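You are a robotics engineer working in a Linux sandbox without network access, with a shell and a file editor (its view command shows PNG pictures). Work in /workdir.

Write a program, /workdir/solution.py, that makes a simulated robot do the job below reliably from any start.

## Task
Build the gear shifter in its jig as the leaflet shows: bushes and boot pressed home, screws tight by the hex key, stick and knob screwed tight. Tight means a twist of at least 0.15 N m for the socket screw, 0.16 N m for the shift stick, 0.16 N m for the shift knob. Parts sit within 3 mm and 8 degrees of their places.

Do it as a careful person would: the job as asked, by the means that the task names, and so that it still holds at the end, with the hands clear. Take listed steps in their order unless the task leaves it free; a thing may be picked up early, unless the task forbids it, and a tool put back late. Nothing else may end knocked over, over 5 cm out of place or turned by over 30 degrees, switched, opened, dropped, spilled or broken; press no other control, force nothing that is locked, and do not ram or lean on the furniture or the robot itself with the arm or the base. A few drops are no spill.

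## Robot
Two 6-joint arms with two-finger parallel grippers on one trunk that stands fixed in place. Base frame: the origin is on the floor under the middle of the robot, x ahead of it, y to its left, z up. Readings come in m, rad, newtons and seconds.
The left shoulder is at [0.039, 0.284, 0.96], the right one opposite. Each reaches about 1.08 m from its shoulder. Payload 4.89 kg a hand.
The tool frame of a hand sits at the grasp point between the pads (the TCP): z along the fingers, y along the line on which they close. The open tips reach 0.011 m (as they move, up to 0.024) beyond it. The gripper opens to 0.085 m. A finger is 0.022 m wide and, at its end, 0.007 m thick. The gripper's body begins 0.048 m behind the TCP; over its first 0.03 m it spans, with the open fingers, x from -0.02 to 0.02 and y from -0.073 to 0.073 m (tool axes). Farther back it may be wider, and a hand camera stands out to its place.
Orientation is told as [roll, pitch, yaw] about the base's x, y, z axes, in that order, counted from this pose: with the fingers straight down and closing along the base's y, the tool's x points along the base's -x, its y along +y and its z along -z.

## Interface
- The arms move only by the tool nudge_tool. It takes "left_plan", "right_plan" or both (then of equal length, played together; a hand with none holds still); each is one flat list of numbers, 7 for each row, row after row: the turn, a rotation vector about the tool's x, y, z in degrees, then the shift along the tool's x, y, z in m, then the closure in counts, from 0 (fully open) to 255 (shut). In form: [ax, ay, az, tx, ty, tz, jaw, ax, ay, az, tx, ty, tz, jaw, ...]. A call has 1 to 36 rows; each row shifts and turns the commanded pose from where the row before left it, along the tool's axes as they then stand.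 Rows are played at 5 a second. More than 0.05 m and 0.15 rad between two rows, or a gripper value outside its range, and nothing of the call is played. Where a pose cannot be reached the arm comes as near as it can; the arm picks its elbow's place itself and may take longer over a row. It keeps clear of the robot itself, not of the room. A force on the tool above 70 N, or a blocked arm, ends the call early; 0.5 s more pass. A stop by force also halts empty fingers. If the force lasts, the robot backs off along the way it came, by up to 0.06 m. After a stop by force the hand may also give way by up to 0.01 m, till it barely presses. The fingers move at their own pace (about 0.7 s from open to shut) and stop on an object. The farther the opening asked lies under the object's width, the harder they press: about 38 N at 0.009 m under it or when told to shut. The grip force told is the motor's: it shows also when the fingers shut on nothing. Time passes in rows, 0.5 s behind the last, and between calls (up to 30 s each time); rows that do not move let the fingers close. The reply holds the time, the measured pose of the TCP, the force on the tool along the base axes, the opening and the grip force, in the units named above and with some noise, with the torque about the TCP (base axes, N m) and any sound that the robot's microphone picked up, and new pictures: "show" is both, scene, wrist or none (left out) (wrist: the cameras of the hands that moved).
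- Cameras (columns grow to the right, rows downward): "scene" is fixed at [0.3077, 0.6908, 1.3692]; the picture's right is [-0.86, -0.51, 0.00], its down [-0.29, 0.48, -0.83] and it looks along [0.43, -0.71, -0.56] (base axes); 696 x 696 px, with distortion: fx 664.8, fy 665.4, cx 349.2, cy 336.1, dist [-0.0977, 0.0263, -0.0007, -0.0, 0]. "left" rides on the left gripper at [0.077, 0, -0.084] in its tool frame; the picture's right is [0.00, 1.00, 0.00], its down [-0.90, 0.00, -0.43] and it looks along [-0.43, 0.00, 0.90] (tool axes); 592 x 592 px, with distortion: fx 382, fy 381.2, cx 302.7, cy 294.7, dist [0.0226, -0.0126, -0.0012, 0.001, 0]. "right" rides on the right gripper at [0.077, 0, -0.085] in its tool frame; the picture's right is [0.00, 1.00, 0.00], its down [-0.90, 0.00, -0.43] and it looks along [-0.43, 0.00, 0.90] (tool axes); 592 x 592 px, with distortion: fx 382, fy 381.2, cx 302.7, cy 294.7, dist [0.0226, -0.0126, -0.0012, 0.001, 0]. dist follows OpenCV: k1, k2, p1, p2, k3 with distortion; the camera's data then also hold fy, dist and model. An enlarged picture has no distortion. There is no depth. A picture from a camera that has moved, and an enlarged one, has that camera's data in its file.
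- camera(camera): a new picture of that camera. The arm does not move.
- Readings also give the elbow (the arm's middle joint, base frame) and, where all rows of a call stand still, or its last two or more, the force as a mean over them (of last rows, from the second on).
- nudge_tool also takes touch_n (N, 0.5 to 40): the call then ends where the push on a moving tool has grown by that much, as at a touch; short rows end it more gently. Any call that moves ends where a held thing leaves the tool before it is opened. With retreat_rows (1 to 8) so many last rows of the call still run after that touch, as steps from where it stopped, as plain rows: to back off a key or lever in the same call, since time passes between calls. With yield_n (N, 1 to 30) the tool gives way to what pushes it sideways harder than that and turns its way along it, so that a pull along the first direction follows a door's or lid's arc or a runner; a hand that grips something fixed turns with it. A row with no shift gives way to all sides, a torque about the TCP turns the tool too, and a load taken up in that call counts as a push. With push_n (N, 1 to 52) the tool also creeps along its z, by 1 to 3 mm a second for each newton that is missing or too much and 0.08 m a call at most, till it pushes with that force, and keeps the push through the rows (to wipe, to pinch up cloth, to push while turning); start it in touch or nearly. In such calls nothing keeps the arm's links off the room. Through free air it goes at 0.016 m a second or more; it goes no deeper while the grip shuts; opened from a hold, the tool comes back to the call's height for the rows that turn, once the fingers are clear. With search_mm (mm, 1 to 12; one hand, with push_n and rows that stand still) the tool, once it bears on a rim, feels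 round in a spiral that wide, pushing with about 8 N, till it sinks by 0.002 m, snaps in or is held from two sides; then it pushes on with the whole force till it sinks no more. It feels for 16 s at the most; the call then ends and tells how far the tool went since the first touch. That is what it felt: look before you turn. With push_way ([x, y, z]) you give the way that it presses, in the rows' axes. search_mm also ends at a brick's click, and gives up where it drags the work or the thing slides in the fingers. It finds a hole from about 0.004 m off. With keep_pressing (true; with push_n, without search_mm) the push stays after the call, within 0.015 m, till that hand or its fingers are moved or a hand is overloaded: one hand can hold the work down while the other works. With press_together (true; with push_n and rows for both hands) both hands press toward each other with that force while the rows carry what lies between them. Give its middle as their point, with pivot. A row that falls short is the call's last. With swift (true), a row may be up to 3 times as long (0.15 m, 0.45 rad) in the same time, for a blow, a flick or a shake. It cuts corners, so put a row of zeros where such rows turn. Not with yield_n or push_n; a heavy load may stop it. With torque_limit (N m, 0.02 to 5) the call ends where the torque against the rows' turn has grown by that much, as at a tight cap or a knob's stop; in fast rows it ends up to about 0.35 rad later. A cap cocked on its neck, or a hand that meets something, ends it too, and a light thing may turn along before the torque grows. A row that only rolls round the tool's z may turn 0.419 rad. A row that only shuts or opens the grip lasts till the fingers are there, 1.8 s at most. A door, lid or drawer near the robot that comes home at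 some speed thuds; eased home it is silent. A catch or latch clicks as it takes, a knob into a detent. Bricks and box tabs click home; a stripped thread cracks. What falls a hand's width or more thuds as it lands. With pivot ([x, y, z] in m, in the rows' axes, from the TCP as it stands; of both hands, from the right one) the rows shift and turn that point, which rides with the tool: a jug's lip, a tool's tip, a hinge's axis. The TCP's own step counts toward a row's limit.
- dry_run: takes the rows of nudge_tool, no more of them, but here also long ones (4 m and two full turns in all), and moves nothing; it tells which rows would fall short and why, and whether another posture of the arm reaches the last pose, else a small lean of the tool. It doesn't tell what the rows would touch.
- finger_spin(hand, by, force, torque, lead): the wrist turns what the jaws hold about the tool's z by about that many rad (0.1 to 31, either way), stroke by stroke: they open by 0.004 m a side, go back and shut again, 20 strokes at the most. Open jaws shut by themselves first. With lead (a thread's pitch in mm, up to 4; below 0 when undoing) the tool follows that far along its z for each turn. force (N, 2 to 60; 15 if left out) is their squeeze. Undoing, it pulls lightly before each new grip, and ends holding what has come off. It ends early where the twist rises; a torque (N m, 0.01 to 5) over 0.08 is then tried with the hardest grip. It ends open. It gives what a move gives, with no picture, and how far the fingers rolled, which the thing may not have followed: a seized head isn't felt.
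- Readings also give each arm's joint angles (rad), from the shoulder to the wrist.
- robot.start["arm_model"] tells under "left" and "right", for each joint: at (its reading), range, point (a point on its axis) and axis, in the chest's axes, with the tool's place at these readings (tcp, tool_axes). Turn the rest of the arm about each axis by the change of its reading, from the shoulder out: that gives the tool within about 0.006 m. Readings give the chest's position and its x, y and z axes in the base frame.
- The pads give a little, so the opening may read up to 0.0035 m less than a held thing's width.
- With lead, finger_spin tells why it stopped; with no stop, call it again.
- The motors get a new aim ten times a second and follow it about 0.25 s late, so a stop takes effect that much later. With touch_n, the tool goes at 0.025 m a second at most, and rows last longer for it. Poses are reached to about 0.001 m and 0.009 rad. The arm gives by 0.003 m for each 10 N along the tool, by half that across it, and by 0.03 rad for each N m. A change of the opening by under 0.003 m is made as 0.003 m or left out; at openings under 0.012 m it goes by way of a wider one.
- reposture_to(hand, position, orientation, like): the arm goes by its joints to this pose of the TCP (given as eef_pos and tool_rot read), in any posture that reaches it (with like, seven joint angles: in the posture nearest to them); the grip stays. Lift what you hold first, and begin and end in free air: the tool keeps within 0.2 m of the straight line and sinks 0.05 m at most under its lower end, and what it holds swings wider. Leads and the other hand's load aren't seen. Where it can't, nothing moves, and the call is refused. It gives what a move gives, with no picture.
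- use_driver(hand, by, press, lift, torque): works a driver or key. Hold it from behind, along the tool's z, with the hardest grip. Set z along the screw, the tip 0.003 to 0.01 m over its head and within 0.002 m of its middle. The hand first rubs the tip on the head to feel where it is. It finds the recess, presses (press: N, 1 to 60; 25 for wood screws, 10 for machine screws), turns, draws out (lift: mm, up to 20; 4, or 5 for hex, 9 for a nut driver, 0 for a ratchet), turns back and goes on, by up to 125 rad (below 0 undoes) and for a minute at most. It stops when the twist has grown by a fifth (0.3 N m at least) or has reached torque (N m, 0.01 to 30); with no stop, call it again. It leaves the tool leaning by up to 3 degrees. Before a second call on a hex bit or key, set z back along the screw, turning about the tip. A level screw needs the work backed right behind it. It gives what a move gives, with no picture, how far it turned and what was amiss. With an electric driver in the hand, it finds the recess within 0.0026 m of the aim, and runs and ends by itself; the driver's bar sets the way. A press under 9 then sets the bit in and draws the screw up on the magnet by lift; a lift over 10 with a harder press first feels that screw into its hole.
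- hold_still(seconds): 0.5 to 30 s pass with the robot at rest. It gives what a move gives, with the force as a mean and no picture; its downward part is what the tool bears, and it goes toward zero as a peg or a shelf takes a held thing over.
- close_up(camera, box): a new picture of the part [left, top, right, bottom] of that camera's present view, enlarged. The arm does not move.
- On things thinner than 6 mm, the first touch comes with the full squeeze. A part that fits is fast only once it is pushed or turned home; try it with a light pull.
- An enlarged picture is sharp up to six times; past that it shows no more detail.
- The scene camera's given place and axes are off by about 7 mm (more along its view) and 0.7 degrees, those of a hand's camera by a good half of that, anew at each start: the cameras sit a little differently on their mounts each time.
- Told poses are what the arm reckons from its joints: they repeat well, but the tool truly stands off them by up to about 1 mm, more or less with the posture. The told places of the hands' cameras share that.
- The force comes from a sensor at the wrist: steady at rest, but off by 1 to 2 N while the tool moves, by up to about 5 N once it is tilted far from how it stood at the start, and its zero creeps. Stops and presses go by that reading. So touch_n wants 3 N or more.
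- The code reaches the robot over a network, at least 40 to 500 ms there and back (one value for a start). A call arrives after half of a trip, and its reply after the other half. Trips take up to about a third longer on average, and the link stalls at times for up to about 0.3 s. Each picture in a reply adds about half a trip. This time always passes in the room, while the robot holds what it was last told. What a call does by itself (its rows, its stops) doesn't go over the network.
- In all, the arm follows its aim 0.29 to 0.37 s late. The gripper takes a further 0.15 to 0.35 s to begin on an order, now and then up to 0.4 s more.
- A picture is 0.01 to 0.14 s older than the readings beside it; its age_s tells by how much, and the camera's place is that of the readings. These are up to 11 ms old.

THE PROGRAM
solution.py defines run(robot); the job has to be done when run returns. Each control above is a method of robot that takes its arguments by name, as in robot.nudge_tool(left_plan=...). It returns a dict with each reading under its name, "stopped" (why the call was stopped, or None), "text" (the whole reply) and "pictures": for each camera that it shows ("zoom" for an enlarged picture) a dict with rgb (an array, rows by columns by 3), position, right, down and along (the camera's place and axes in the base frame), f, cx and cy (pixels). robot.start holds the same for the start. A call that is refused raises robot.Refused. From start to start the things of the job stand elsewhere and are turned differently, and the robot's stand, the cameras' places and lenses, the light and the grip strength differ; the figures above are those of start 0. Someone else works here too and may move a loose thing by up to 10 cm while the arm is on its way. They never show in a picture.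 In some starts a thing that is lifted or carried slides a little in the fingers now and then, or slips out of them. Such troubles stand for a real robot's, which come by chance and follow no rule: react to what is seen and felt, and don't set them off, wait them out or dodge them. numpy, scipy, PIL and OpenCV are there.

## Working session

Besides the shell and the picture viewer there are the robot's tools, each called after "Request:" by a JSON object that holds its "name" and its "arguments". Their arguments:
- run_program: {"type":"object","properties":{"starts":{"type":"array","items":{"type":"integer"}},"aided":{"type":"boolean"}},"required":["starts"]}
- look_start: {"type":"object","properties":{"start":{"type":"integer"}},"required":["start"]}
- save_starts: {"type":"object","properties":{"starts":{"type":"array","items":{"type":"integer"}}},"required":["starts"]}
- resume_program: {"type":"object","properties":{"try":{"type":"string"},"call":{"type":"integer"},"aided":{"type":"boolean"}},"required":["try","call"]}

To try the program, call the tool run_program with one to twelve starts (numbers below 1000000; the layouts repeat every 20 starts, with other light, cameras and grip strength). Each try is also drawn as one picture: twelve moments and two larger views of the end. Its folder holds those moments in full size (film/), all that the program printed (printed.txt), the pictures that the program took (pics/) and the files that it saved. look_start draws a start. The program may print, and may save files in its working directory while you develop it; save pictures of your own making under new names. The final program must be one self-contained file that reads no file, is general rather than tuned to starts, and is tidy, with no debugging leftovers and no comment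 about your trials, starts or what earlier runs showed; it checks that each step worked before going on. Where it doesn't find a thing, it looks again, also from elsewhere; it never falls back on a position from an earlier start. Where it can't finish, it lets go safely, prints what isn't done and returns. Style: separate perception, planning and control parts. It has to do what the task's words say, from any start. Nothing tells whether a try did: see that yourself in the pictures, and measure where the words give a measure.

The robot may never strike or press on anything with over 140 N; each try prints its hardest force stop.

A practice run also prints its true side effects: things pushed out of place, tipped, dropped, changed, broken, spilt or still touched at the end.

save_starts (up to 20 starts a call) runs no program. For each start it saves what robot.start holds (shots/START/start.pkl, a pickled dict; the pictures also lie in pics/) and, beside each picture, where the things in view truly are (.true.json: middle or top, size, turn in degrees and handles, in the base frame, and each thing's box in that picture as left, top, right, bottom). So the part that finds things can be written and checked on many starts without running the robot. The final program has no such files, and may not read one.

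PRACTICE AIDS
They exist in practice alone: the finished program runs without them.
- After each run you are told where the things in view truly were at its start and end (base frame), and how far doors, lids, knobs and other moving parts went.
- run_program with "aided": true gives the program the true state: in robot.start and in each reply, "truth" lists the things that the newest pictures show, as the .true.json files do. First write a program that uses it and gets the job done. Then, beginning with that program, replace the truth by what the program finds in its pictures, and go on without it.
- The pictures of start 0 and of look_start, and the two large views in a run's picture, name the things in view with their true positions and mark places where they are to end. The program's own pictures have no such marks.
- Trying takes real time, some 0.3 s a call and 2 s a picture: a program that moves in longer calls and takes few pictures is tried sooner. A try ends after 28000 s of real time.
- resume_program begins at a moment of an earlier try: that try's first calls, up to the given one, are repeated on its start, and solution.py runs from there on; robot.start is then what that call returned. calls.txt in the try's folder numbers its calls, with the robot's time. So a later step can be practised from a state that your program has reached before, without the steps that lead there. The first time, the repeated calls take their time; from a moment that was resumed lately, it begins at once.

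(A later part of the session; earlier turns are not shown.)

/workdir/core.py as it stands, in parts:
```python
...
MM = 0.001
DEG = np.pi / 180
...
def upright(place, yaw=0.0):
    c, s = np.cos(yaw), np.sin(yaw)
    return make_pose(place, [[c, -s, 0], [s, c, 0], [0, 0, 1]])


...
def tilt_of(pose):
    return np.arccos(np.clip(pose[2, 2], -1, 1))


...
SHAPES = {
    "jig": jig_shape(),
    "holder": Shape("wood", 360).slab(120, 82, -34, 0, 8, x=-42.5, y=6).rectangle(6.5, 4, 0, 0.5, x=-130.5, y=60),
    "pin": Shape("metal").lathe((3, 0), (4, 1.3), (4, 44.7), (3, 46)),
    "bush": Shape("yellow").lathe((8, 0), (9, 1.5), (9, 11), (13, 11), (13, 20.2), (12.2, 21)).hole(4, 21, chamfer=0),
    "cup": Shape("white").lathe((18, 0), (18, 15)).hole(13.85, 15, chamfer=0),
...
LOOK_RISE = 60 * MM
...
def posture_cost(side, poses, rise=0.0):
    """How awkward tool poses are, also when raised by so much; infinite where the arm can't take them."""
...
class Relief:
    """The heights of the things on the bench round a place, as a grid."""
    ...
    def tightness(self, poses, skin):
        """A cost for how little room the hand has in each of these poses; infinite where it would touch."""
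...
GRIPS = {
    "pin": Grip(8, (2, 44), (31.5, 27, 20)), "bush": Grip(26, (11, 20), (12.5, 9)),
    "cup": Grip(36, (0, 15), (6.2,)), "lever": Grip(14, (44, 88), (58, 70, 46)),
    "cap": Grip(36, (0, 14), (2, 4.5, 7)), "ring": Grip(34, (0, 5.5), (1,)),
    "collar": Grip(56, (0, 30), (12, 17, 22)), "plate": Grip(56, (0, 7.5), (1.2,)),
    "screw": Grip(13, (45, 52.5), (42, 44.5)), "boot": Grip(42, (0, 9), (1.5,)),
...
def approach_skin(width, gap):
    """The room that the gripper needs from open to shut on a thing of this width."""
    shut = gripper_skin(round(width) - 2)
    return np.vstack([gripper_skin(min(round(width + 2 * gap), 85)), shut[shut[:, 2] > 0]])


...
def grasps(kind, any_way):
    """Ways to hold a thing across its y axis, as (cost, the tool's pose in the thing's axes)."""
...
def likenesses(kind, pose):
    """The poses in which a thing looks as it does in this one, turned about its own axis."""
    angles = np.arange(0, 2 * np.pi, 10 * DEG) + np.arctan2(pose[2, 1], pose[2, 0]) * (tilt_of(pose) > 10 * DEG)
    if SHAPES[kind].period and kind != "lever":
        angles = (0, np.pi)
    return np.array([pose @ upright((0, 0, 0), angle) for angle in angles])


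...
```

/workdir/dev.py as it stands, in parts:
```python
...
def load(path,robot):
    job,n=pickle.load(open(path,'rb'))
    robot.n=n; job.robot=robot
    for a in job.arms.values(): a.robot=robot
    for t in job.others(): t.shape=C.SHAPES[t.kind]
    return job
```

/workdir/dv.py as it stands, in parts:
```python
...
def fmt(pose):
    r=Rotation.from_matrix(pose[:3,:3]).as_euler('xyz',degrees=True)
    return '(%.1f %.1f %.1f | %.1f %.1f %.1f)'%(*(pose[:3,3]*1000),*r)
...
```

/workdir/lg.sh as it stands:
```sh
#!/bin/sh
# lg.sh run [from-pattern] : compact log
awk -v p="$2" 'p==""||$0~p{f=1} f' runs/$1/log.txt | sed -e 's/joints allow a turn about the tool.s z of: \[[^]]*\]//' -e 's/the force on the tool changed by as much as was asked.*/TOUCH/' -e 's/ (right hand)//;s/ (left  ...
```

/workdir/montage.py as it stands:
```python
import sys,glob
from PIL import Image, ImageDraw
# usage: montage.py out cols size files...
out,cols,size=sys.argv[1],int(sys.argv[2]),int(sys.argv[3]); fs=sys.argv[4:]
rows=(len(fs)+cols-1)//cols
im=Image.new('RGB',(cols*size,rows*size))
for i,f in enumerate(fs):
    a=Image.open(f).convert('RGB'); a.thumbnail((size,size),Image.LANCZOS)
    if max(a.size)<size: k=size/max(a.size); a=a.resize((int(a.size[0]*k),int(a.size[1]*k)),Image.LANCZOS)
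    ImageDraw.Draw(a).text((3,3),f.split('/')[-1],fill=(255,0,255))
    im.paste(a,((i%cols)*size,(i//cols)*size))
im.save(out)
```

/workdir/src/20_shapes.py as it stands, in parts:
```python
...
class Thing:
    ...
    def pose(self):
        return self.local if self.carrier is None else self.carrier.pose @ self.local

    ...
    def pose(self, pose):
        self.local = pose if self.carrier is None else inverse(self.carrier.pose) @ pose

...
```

```bash
cd /workdir
./lg.sh 010_start2 aligned | head -32 | tr '\n' ' ' | sed -e 's/ #/\n#/g' | cut -c1-200; ./lg.sh 010_start8 aligned | head -32 | tr '\n' ' ' | sed -e 's/ #/\n#/g' | cut -c1-200; cat > t9.py <<'EOF'
from dv import *
np.set_printoptions(precision=2,suppress=True)
for f,kind,place,rise in (('runs/010_start2/cup.pkl','lever',(0,0,-21),37),('runs/010_start8/cap.pkl','ring',(0,0,24),63)):
    job,n=pickle.load(open(f,'rb'))
    for t in job.others(): t.shape=SHAPES[t.kind]
    print([(t.kind,fmt(t.pose)) for t in job.things])
    thing=next(t for t in job.others() if t.kind==kind)
    goal=job.jig.pose@upright(np.array(place)*MM)
    goals=np.array([goal@upright((0,0,0),a) for a in ((0,np.pi) if thing.shape.period else np.arange(0,360,10)*DEG)])
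    others=job.others(thing)
    at_start, at_goal = Relief(others, thing.middle), Relief(others, goals[0][:3, 3])
    skin=approach_skin(GRIPS[kind].width,3.5)
    for side in ('left','right'):
        for cost,g in grasps(kind,tilt_of(thing.pose)>25*DEG):
            picks=likenesses(kind,thing.pose)@g; places=goals@g
            a=posture_cost(side,picks,LOOK_RISE); b=posture_cost(side,places,rise*MM)
            if np.isfinite(a).any() and np.isfinite(b).any(): print(side,fmt(g),np.isfinite(a).sum(),np.isfinite(a+at_start.tightness(picks,skin)).sum(),np.isfinite(b).sum(),np.isfinite(b+at_goal.tightness(places,skin)).sum())
EOF
python3 t9.py | cut -c1-700 | awk 'NR<3 || /^\[/ || NR%3==0' | head -50
```

```text
aligned (-66.1 -0.1 -17.5 | 0.2 0.3 40.0) 
#45 t105.7 R 8r j213 {'touch_n': 8} -> [830. 24. 786.5] [0.4 -5.8 89.9] F[0.3 -0.4 1.6] T[0.05 0. 0.02] o25.6 g34 stopped in row 8: TOUCH down bush (-65.8 -0.1 -31.4 | -0.5 -0.1 39.9) 
#46 t107.2 R 4r j213 -> [830.1 24. 786.4] [0.3 -5.8 89.9] F[-0.2 -0.7 4.1] T[0.08 0.02 0.01] o25.6 g34  push bush (-65.8 0.1 -31.5 | -0.5 -0.2 39.9) 
#47 t108.8 R 4r j213 -> [830.1 24.1 786.4] [0.3 -5.8 89.9] F[-1. -1.1 5.9] T[0.07 0.04 0.02] o25.6 g34  push bush (-65.9 0.1 -31.5 | -0.5 -0.2 39.9) 
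#48 t110.3 R 4r j213 -> [830.1 24.1 786.3] [0.3 -5.8 90. ] F[-2.1 -1.6 9.6] T[0.06 0.08 0.03] o25.6 g34  push bush (-65.9 0.1 -31.6 | -0.5 -0.2 40.0) 
#49 t111.9 R 4r j213 -> [830.1 24. 786.3] [0.2 -5.9 90. ] F[-2.4 -1.6 11.6] T[0.04 0.1 0.02] o25.6 g34  push bush (-65.9 0.2 -31.6 | -0.3 -0.1 40.0) 
#50 t113.4 R 4r j213 -> [830.2 23.8 786.2] [0.3 -6.1 90.1] F[-4. -0.3 14.7] T[0.07 0.15 0.05] o25.6 g34  push bush (-65.8 0.2 -31.7 | -0.3 0.1 40.1) 
#51 t115.0 R 4r j213 -> [830.1 23.9 786.1] [0.2 -6. 90. ] F[-4. -2. 16.4] T[0.04 0.12 0.03] o25.6 g34  push bush (-65.9 0.1 -31.8 | -0.3 -0.0 40.0) 
#52 t116.5 R 4r j213 -> [830.1 23.9 786. ] [0.2 -6. 90. ] F[-4.4 -2.3 18.1] T[0.06 0.1 0.02] o25.6 g34  push bush (-65.9 0.1 -31.9 | -0.3 -0.0 40.0) 
#53 t118.1 R 4r j213 -> [830.1 24. 785.2] [0.2 -6.1 90.1] F[-5.7 -0.9 20.3] T[0.06 0.17 0.03] o25.3 g34  push bush (-66.0 0.1 -32.7 | -0.2 0.0 40.1) 
#54 t119.6 R 4r j213 -> [830. 24. 784.9] [0. -6.1 90. ] F[-2.6 -1.1 20.8] T[0.06 0.1 0.05] o25.3 g34  push bush (-66.0 0.2 -33.0 | -0.0 -0.1 40.0) 
#55 t121.2 R 4r j213 -> [830.2 23.9 783.9] [0.1 -6.2 90.1] F[-3.7 0.4 22.8] T[0.11 0.14 0.02] o25.3 g34  push bush (-66.0 0.3 -34.0 | -0.1 0.0 40.0) 
#56 t122.7 R 4r j213 -> [830.2 23.9 783.9] [0.1 -6.2 90.1] F[-4.2 0.4 24.4] T[0.08 0.17 0.02] o25.3 g33  push bush (-66.0 0.3 -34.0 | -0.1 0.0 40.0) 
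#57 t124.3 R 4r j213 -> [830.2 23.9 783.9] [0. -6.2 90.1] F[-5.3 -0.3 28.2] T[0.09 0.17 0.06] o25.3 g34  push bush (-66.0 0.4 -34.0 | 0.0 -0.0 40.0) 
#58 t125.6 R 3r j213 -> [830.1 23.8 783.9] [0.1 -6.2 90.1] F[-2.5 0.9 16.4] T[0.14 0.04 0.02] o25.3 g34  
#59 t128.0 R 2r j154 -> [830. 23.7 784.2] [0.1 -6.2 90.1] F[-0.1 -0.6 0.2] T[0.1 -0.01 0.02] o34.4 g0  
#60 t129.7 R 5r j154 -> [830.3 23.9 805.6] [0.4 -6. 90. ] F[0.2 0.1 -0.1] T[-0.01 0.03 0. ] o34.4 g0  
#61 close_up right result bush (-66.4 0.3 -31.9 | 0.3 0.2 40.0) 
aligned (-66.5 -0.0 -18.1 | -0.1 -0.2 -39.9) 
#44 t105.9 R 8r j213 {'touch_n': 8} -> [829.7 -106.2 786. ] [0.3 -0.7 89.6] F[0.2 -0.2 1. ] T[0.05 0.01 0.01] o25.7 g33 stopped in row 8: TOUCH down bush (-66.1 0.5 -31.7 | 0.3 -0.0 -39.9) 
#45 t107.5 R 4r j213 -> [829.9 -106.1 785.8] [0.2 -0.6 89.6] F[-0.5 -0.2 3.9] T[0.01 -0.05 -0.01] o25.7 g33  push bush (-66.0 0.3 -31.9 | 0.2 -0.0 -39.9) 
#46 t109.0 R 4r j213 -> [830.1 -106. 785.8] [0.1 -0.6 89.6] F[-0.5 -0.4 5.7] T[0.01 -0.02 0. ] o25.7 g33  push bush (-65.9 -0.0 -31.9 | 0.1 -0.1 -39.9) 
#47 t110.6 R 4r j213 -> [830.2 -106. 785.7] [0.2 -0.6 89.6] F[-1.6 -1. 7.8] T[0.02 0.04 0. ] o25.7 g33  push bush (-65.9 -0.0 -32.0 | 0.2 -0.0 -39.9) 
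#48 t112.2 R 4r j213 -> [830.2 -105.9 785.6] [0.1 -0.6 89.6] F[-3.3 -1.1 11.4] T[-0.02 -0.01 0. ] o25.7 g33  push bush (-65.8 -0.1 -32.1 | 0.1 -0.1 -39.9) 
#49 t113.8 R 4r j213 -> [830.2 -105.8 785.5] [0.2 -0.7 89.6] F[-3.6 -1.2 13.1] T[0. 0.07 0.01] o25.7 g33  push bush (-65.7 -0.0 -32.2 | 0.3 -0.0 -39.9) 
#50 t115.4 R 4r j213 -> [830.4 -105.7 785.5] [0.2 -0.7 89.6] F[-4.4 -1.7 17. ] T[0.05 0.14 0.01] o25.7 g33  push bush (-65.6 -0.2 -32.2 | 0.3 -0.0 -39.9) 
#51 t117.0 R 4r j213 -> [830.4 -105.8 785.3] [0.1 -0.8 89.7] F[-3.9 -0.1 18.3] T[0.1 0.14 0.01] o25.7 g33  push bush (-65.6 -0.3 -32.4 | 0.3 -0.2 -39.8) 
#52 t118.5 R 4r j213 -> [830.2 -105.7 784.8] [0. -0.8 89.7] F[-4.7 -0.3 20.2] T[0.09 0.15 0.01] o25.2 g32  push bush (-65.5 -0.2 -32.9 | 0.2 -0.3 -39.8) 
#53 t120.1 R 4r j213 -> [830.4 -105.6 784.3] [0. -0.8 89.7] F[-5.1 -0.1 21.2] T[0.08 0.14 0. ] o25.2 g33  push bush (-65.4 -0.4 -33.4 | 0.2 -0.3 -39.8) 
#54 t121.7 R 4r j213 -> [830.3 -105.6 783.9] [-0.1 -0.8 89.6] F[-3.6 -0.9 23. ] T[0.04 0.12 0. ] o25.2 g33  push bush (-65.4 -0.3 -33.8 | 0.1 -0.3 -39.9) 
#55 t123.3 R 4r j213 -> [830.3 -105.6 783.8] [-0.1 -0.7 89.6] F[-4. -1. 25.5] T[0. 0.15 -0.02] o25.2 g33  push bush (-65.5 -0.3 -33.9 | 0.0 -0.3 -39.9) 
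#56 t124.8 R 4r j213 -> [830.3 -105.6 783.8] [-0.1 -0.7 89.6] F[-4.8 -1. 29.1] T[-0.09 0.22 0. ] o25.2 g33  push bush (-65.5 -0.3 -33.9 | 0.0 -0.3 -39.9) 
#57 t126.2 R 3r j213 -> [830.3 -105.6 783.9] [-0.1 -0.8 89.6] F[-1.8 -0.2 16.5] T[0.04 0.03 -0.02] o25.2 g33  
#58 t128.2 R 2r j154 -> [830.3 -105.8 783. ] [-0.1 -0.8 89.6] F[-0.1 -0.6 0. ] T[0.1 -0.03 0.01] o34.3 g0  
#59 t130.0 R 5r j154 -> [829.8 -105.8 805.2] [-0.1 -0.8 89.6] F[0.1 -0.1 -0.2] T[0.03 -0.01 -0.02] o34.3 g0  
#60 close_up right result bush (-65.2 -0.5 -32.4 | -0.1 -0.3 -39.9) 
[('leaflet', '(987.2 24.1 740.0 | 0.0 0.0 2.0)'), ('jig', '(829.7 -39.6 780.5 | -0.1 -0.1 -90.1)'), ('holder', '(781.3 -343.1 772.7 | 0.0 -0.1 -111.7)'), ('collar', '(836.1 255.1 740.0 | 0.0 0.0 77.2)'), ('cap', '(909.0 407.5 740.0 | 0.0 0.0 0.0)'), ('boot', '(743.3 222.0 740.0 | 0.0 0.0 0.0)'), ('plate', '(684.8 50.8 740.0 | 0.0 0.0 49.5)'), ('lever', '(873.4 -294.5 740.0 | 0.0 0.0 -11.4)')]
right (-5.9 0.0 79.8 | 180.0 60.0 180.0) 20 0 1 1
right (-8.7 0.0 91.8 | 180.0 60.0 180.0) 20 0 1 1
right (-9.4 0.0 93.3 | 180.0 54.0 180.0) 21 0 1 1
right (-9.5 0.0 94.6 | 180.0 48.0 180.0) 21 0 1 1
right (-9.0 0.0 95.6 | 180.0 42.0 180.0) 21 0 1 1
right (-8.1 0.0 96.3 | 180.0 36.0 180.0) 23 0 1 1
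right (-7.0 0.0 96.7 | 180.0 30.0 180.0) 23 0 1 1
right (-5.8 0.0 96.8 | 180.0 24.0 180.0) 25 0 1 1
right (-4.4 0.0 96.7 | 180.0 18.0 180.0) 29 0 1 1
right (-2.9 0.0 96.2 | 180.0 12.0 180.0) 33 0 2 2
right (-1.4 0.0 95.5 | 180.0 6.0 180.0) 33 0 2 2
right (-0.0 0.0 94.5 | 180.0 0.0 180.0) 33 0 2 2
right (1.4 0.0 95.5 | 180.0 -6.0 180.0) 33 0 2 2
right (2.9 0.0 96.2 | 180.0 -12.0 180.0) 33 0 2 2
right (4.4 0.0 96.7 | 180.0 -18.0 180.0) 26 0 1 1
right (5.8 0.0 96.8 | 180.0 -24.0 180.0) 22 0 1 1
right (7.0 0.0 96.7 | 180.0 -30.0 180.0) 20 0 1 1
right (8.1 0.0 96.3 | 180.0 -36.0 180.0) 20 0 1 1
right (9.0 0.0 95.6 | 180.0 -42.0 180.0) 18 0 1 1
right (9.5 0.0 94.6 | 180.0 -48.0 180.0) 18 0 1 1
right (9.4 0.0 93.3 | 180.0 -54.0 180.0) 18 0 1 1
right (8.7 0.0 91.8 | 180.0 -60.0 180.0) 17 0 1 1
[('leaflet', '(1028.0 -32.9 740.0 | 0.0 0.0 -4.0)'), ('jig', '(830.2 -40.5 781.6 | -0.1 0.3 90.2)'), ('holder', '(883.8 -356.5 773.3 | 0.0 -0.0 -75.3)'), ('collar', '(819.5 409.1 740.0 | 0.0 0.0 29.2)'), ('boot', '(744.7 229.7 740.0 | 0.0 0.0 0.0)'), ('plate', '(776.8 141.0 740.0 | 0.0 0.0 -77.1)')]
right (-13.1 0.0 22.2 | 180.0 60.0 180.0) 22 16 18 0
right (-7.6 0.0 25.7 | 180.0 42.0 180.0) 24 24 20 0
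right (-2.3 0.0 26.8 | 180.0 24.0 180.0) 33 28 22 0
right (-1.1 0.0 25.4 | 180.0 6.0 180.0) 33 31 33 0
right (1.2 0.0 26.1 | 180.0 -12.0 180.0) 33 33 24 0
right (3.8 0.0 26.7 | 180.0 -30.0 180.0) 26 26 18 0
right (9.9 0.0 24.8 | 180.0 -48.0 180.0) 21 21 16 0
```

```bash
cd /workdir && grep -n "lever" runs/010_start8/log.txt runs/007_start1/log.txt runs/007_start5/log.txt | cut -c1-170; ls runs/010_start8/ov | tail -7; python3 montage.py view/a.png 4 400 $(ls runs/010_start8/ov/* | tail -5 | head -2) $(ls runs/007_start1/ov/* | awk -F/ '{n=substr($4,1,4)+0; if (n>=165 && n<=195) print}' | head -6)
```

```text
runs/010_start8/log.txt:47:lever 0.52 [ 0.69 -0.19  0.79]
runs/010_start8/log.txt:130:    fit lever 0.45 (694.3 -186.7 739.8 | -0.0 0.0 121.6) moved [ 0.07 -0.07 -0.18]
runs/010_start8/log.txt:131:plan lever right 0.2 6 [-0.05 -0.03 31.6 ] [ 0.   -0.06  0.36]
runs/010_start8/log.txt:139:    fit lever 0.50 (829.1 -40.0 797.6 | 0.6 0.5 96.9) moved [0.1  0.32 0.14]
runs/010_start8/log.txt:144:down lever (0.1 -0.9 -4.8 | -0.0 -0.2 0.1)
runs/010_start8/log.txt:148:result lever (0.0 0.2 -5.2 | 0.2 -0.2 0.1)
runs/010_start8/log.txt:149:== saved lever at call 94 cpu 15
runs/007_start1/log.txt:47:lever 0.42 [ 0.86 -0.12  0.79]
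runs/007_start1/log.txt:249:    fit lever 0.56 (858.6 -122.2 740.1 | 0.0 0.0 59.9) moved [0.03 0.07 0.1 ]
runs/007_start1/log.txt:250:plan lever right 0.21 6 [-0.01 -5.97 -0.07] [ 0.12 -5.97 30.16]
runs/007_start1/log.txt:260:    fit lever 0.60 (829.6 8.6 797.9 | 0.2 0.4 74.5) moved [-0.2  -0.22 -0.27]
runs/007_start1/log.txt:268:down lever (0.3 -0.7 -1.4 | -0.4 -0.1 0.2)
runs/007_start1/log.txt:271:push lever (0.3 -0.7 -1.4 | -0.4 -0.1 0.2)
runs/007_start1/log.txt:273:push lever (0.3 -0.7 -1.5 | -0.4 -0.1 0.2)
runs/007_start1/log.txt:275:push lever (0.3 -0.8 -1.5 | -0.4 -0.1 0.2)
runs/007_start1/log.txt:280:result lever (0.3 0.3 -20.9 | 0.1 -0.1 -0.0)
runs/007_start5/log.txt:47:lever 0.47 [ 0.92 -0.15  0.79]
runs/007_start5/log.txt:245:    fit lever 0.49 (922.2 -145.3 739.8 | -0.0 -0.0 58.5) moved [ 0.25  0.07 -0.16]
runs/007_start5/log.txt:246:plan lever right 0.38 6 [  0.03 -12.02  -1.46] [  0.26 -11.92  29.92]
runs/007_start5/log.txt:261:    fit lever 0.65 (830.3 60.8 799.5 | -0.1 -0.7 90.6) moved [-0.43 -0.18  0.5 ]
runs/007_start5/log.txt:266:down lever (-0.6 0.0 -2.1 | -0.1 0.2 -0.2)
runs/007_start5/log.txt:269:push lever (-0.6 0.0 -2.1 | -0.3 0.1 -0.2)
runs/007_start5/log.txt:271:push lever (-0.5 -0.0 -2.1 | -0.2 0.1 -0.2)
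runs/007_start5/log.txt:273:push lever (-0.6 -0.1 -2.2 | -0.3 0.1 -0.2)
runs/007_start5/log.txt:278:result lever (0.0 0.3 -22.2 | 0.0 0.1 -180.0)
0042_011.jpg
0063_012.jpg
0074_013.jpg
0082_014.jpg
0089_015.jpg
0097_016.jpg
0107_017.jpg
```

View /workdir/view/a.png

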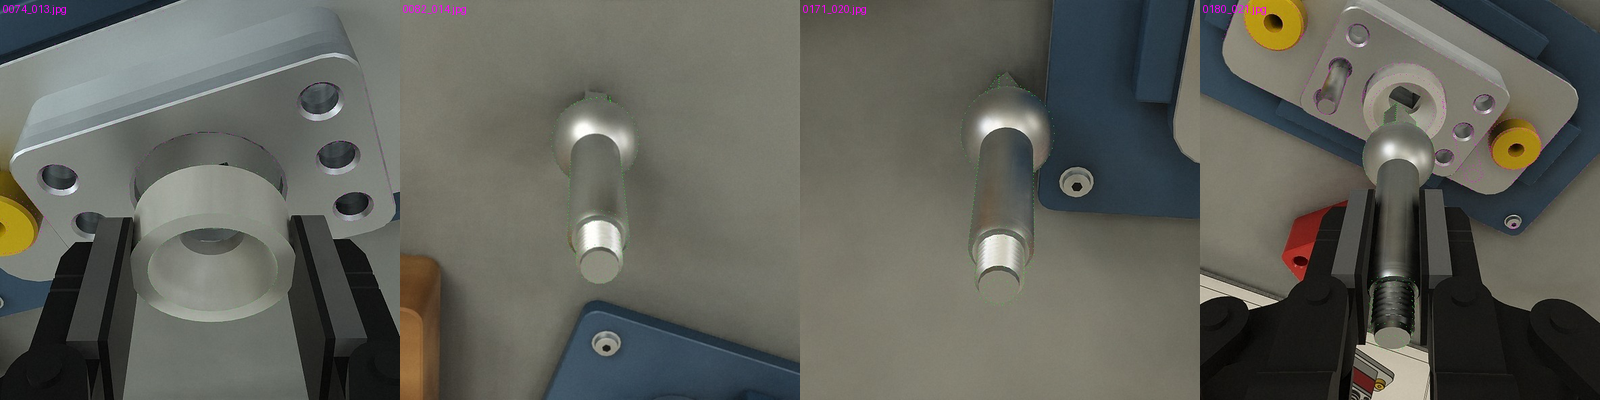

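```bash
cd /workdir && W=150 ./lg.sh 010_start0 "saved collar" | head -14; W=150 ./lg.sh 010_start0 "" | grep -n "^plate\|^collar"; W=150 ./lg.sh 007_start5 "saved s3" | head -8; ls runs/010_start0/ov | sed -n 13,16p; python3 montage.py view/a.png 3 450 $(ls runs/010_start0/ov/* | sed -n 14p) $(ls runs/010_start7/ov/* | sed -n 15,16p)
```

```text
== saved collar at call 52 cpu 13
 #53 t131.6 L 10r j0 -> [683.2 117.7 822.2] [0. -6. -57.] F[0.2 -0.7 -0.1] T[0.1 0.05 0.03] o85.1 g0 
 #54 close_up left
 fit plate 0.11 (669.1 120.1 740.0 | 0.0 -0.0 -60.6) moved [1.48 -0.58 0.05]
plan plate left 6.13 6 [0. 24. -60.59] [-0.06 24. 90.14]
 #55 t134.7 L 8r j52 -> [669.2 118.2 783.8] [0. 24.2 -60.5] F[0.1 0.8 0.6] T[-0.14 0. 0.01] o68.5 g0 
 #56 t135.9 L 2r j52 -> [669.2 118.3 783.6] [0. 24.2 -60.5] F[-0.1 0.8 0.3] T[-0.11 -0.02 0. ] o68.5 g0 
 #57 t137.2 L 2r j52 -> [670.5 117.9 783.9] [0. 24.2 -60.5] F[-0.4 0.8 0.1] T[-0.11 -0.06 -0.02] o68.5 g0 
 #58 t138.4 L 2r j52 -> [669.3 118.5 783.6] [0. 24.2 -60.5] F[0. 1.2 0.4] T[-0.19 -0.02 0.02] o68.5 g0 
 #59 t139.6 L 2r j52 -> [669.1 118.3 783.6] [0. 24.2 -60.5] F[-0.1 1. 0.3] T[-0.14 -0.02 0. ] o68.5 g0 
 #60 t141.6 L 6r j52 {'touch_n': 8} -> [670.3 118.1 763.2] [0. 23.7 -61. ] F[0. 0.9 0.8] T[-0.16 -0.03 0.01] o68.5 g0 
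 #61 t142.9 L 2r j52 -> [669.8 118.7 764.5] [0. 24.2 -60.5] F[0. 1.1 0.6] T[-0.17 -0.03 0. ] o68.5 g0 
 #62 t144.1 L 2r j52 -> [669.4 117.2 763.1] [0. 24.2 -60.5] F[0. 0.9 0.8] T[-0.15 -0.03 0. ] o68.5 g0 
 #63 t145.3 L 2r j52 -> [669.7 118.8 763.3] [0. 24.2 -60.5] F[0. 0.7 0.4] T[-0.12 -0.02 0. ] o68.5 g0 
42:collar 0.82 [0.82 0.27 0.76]
46:plate 0.83 [0.68 0.12 0.75]
== saved s3 at call 138 cpu 17
 #139 t271.4 R 25r j154 -> [418.4 -460.2 1078.2] [0.1 -0.5 -0.2] F[0.1 0. 0.3] T[-0.01 0.03 0. ] o34.4 g0
 #140 t276.8 L 23r j0 -> [702.9 120.7 828.3] [0.1 0. -9.9] F[-0.1 0.3 0.1] T[-0.05 -0.01 0.03] o85.1 g0
 #141 close_up left
 fit cup 0.06 (711.9 128.0 740.0 | 0.0 -0.0 0.0) moved [0.2 -0.36 -0.02]
plan cup left 0.6 6 [0. -0. -10.] [-0. 0.27 -60.1 ]
 #142 t278.8 L 5r j113 -> [710.4 126.9 784.9] [0.1 0.1 -9.9] F[-0.3 0.1 0.7] T[-0.01 -0.03 0.02] o47.2 g0
 #143 t280.0 L 2r j113 -> [711.6 127.6 785.3] [-0.2 -0.3 -10.4] F[0.3 0.5 -0.2] T[-0.08 0.04 0.02] o47.2 g0
0054_012.jpg
0068_013.jpg
0077_014.jpg
0087_015.jpg
```

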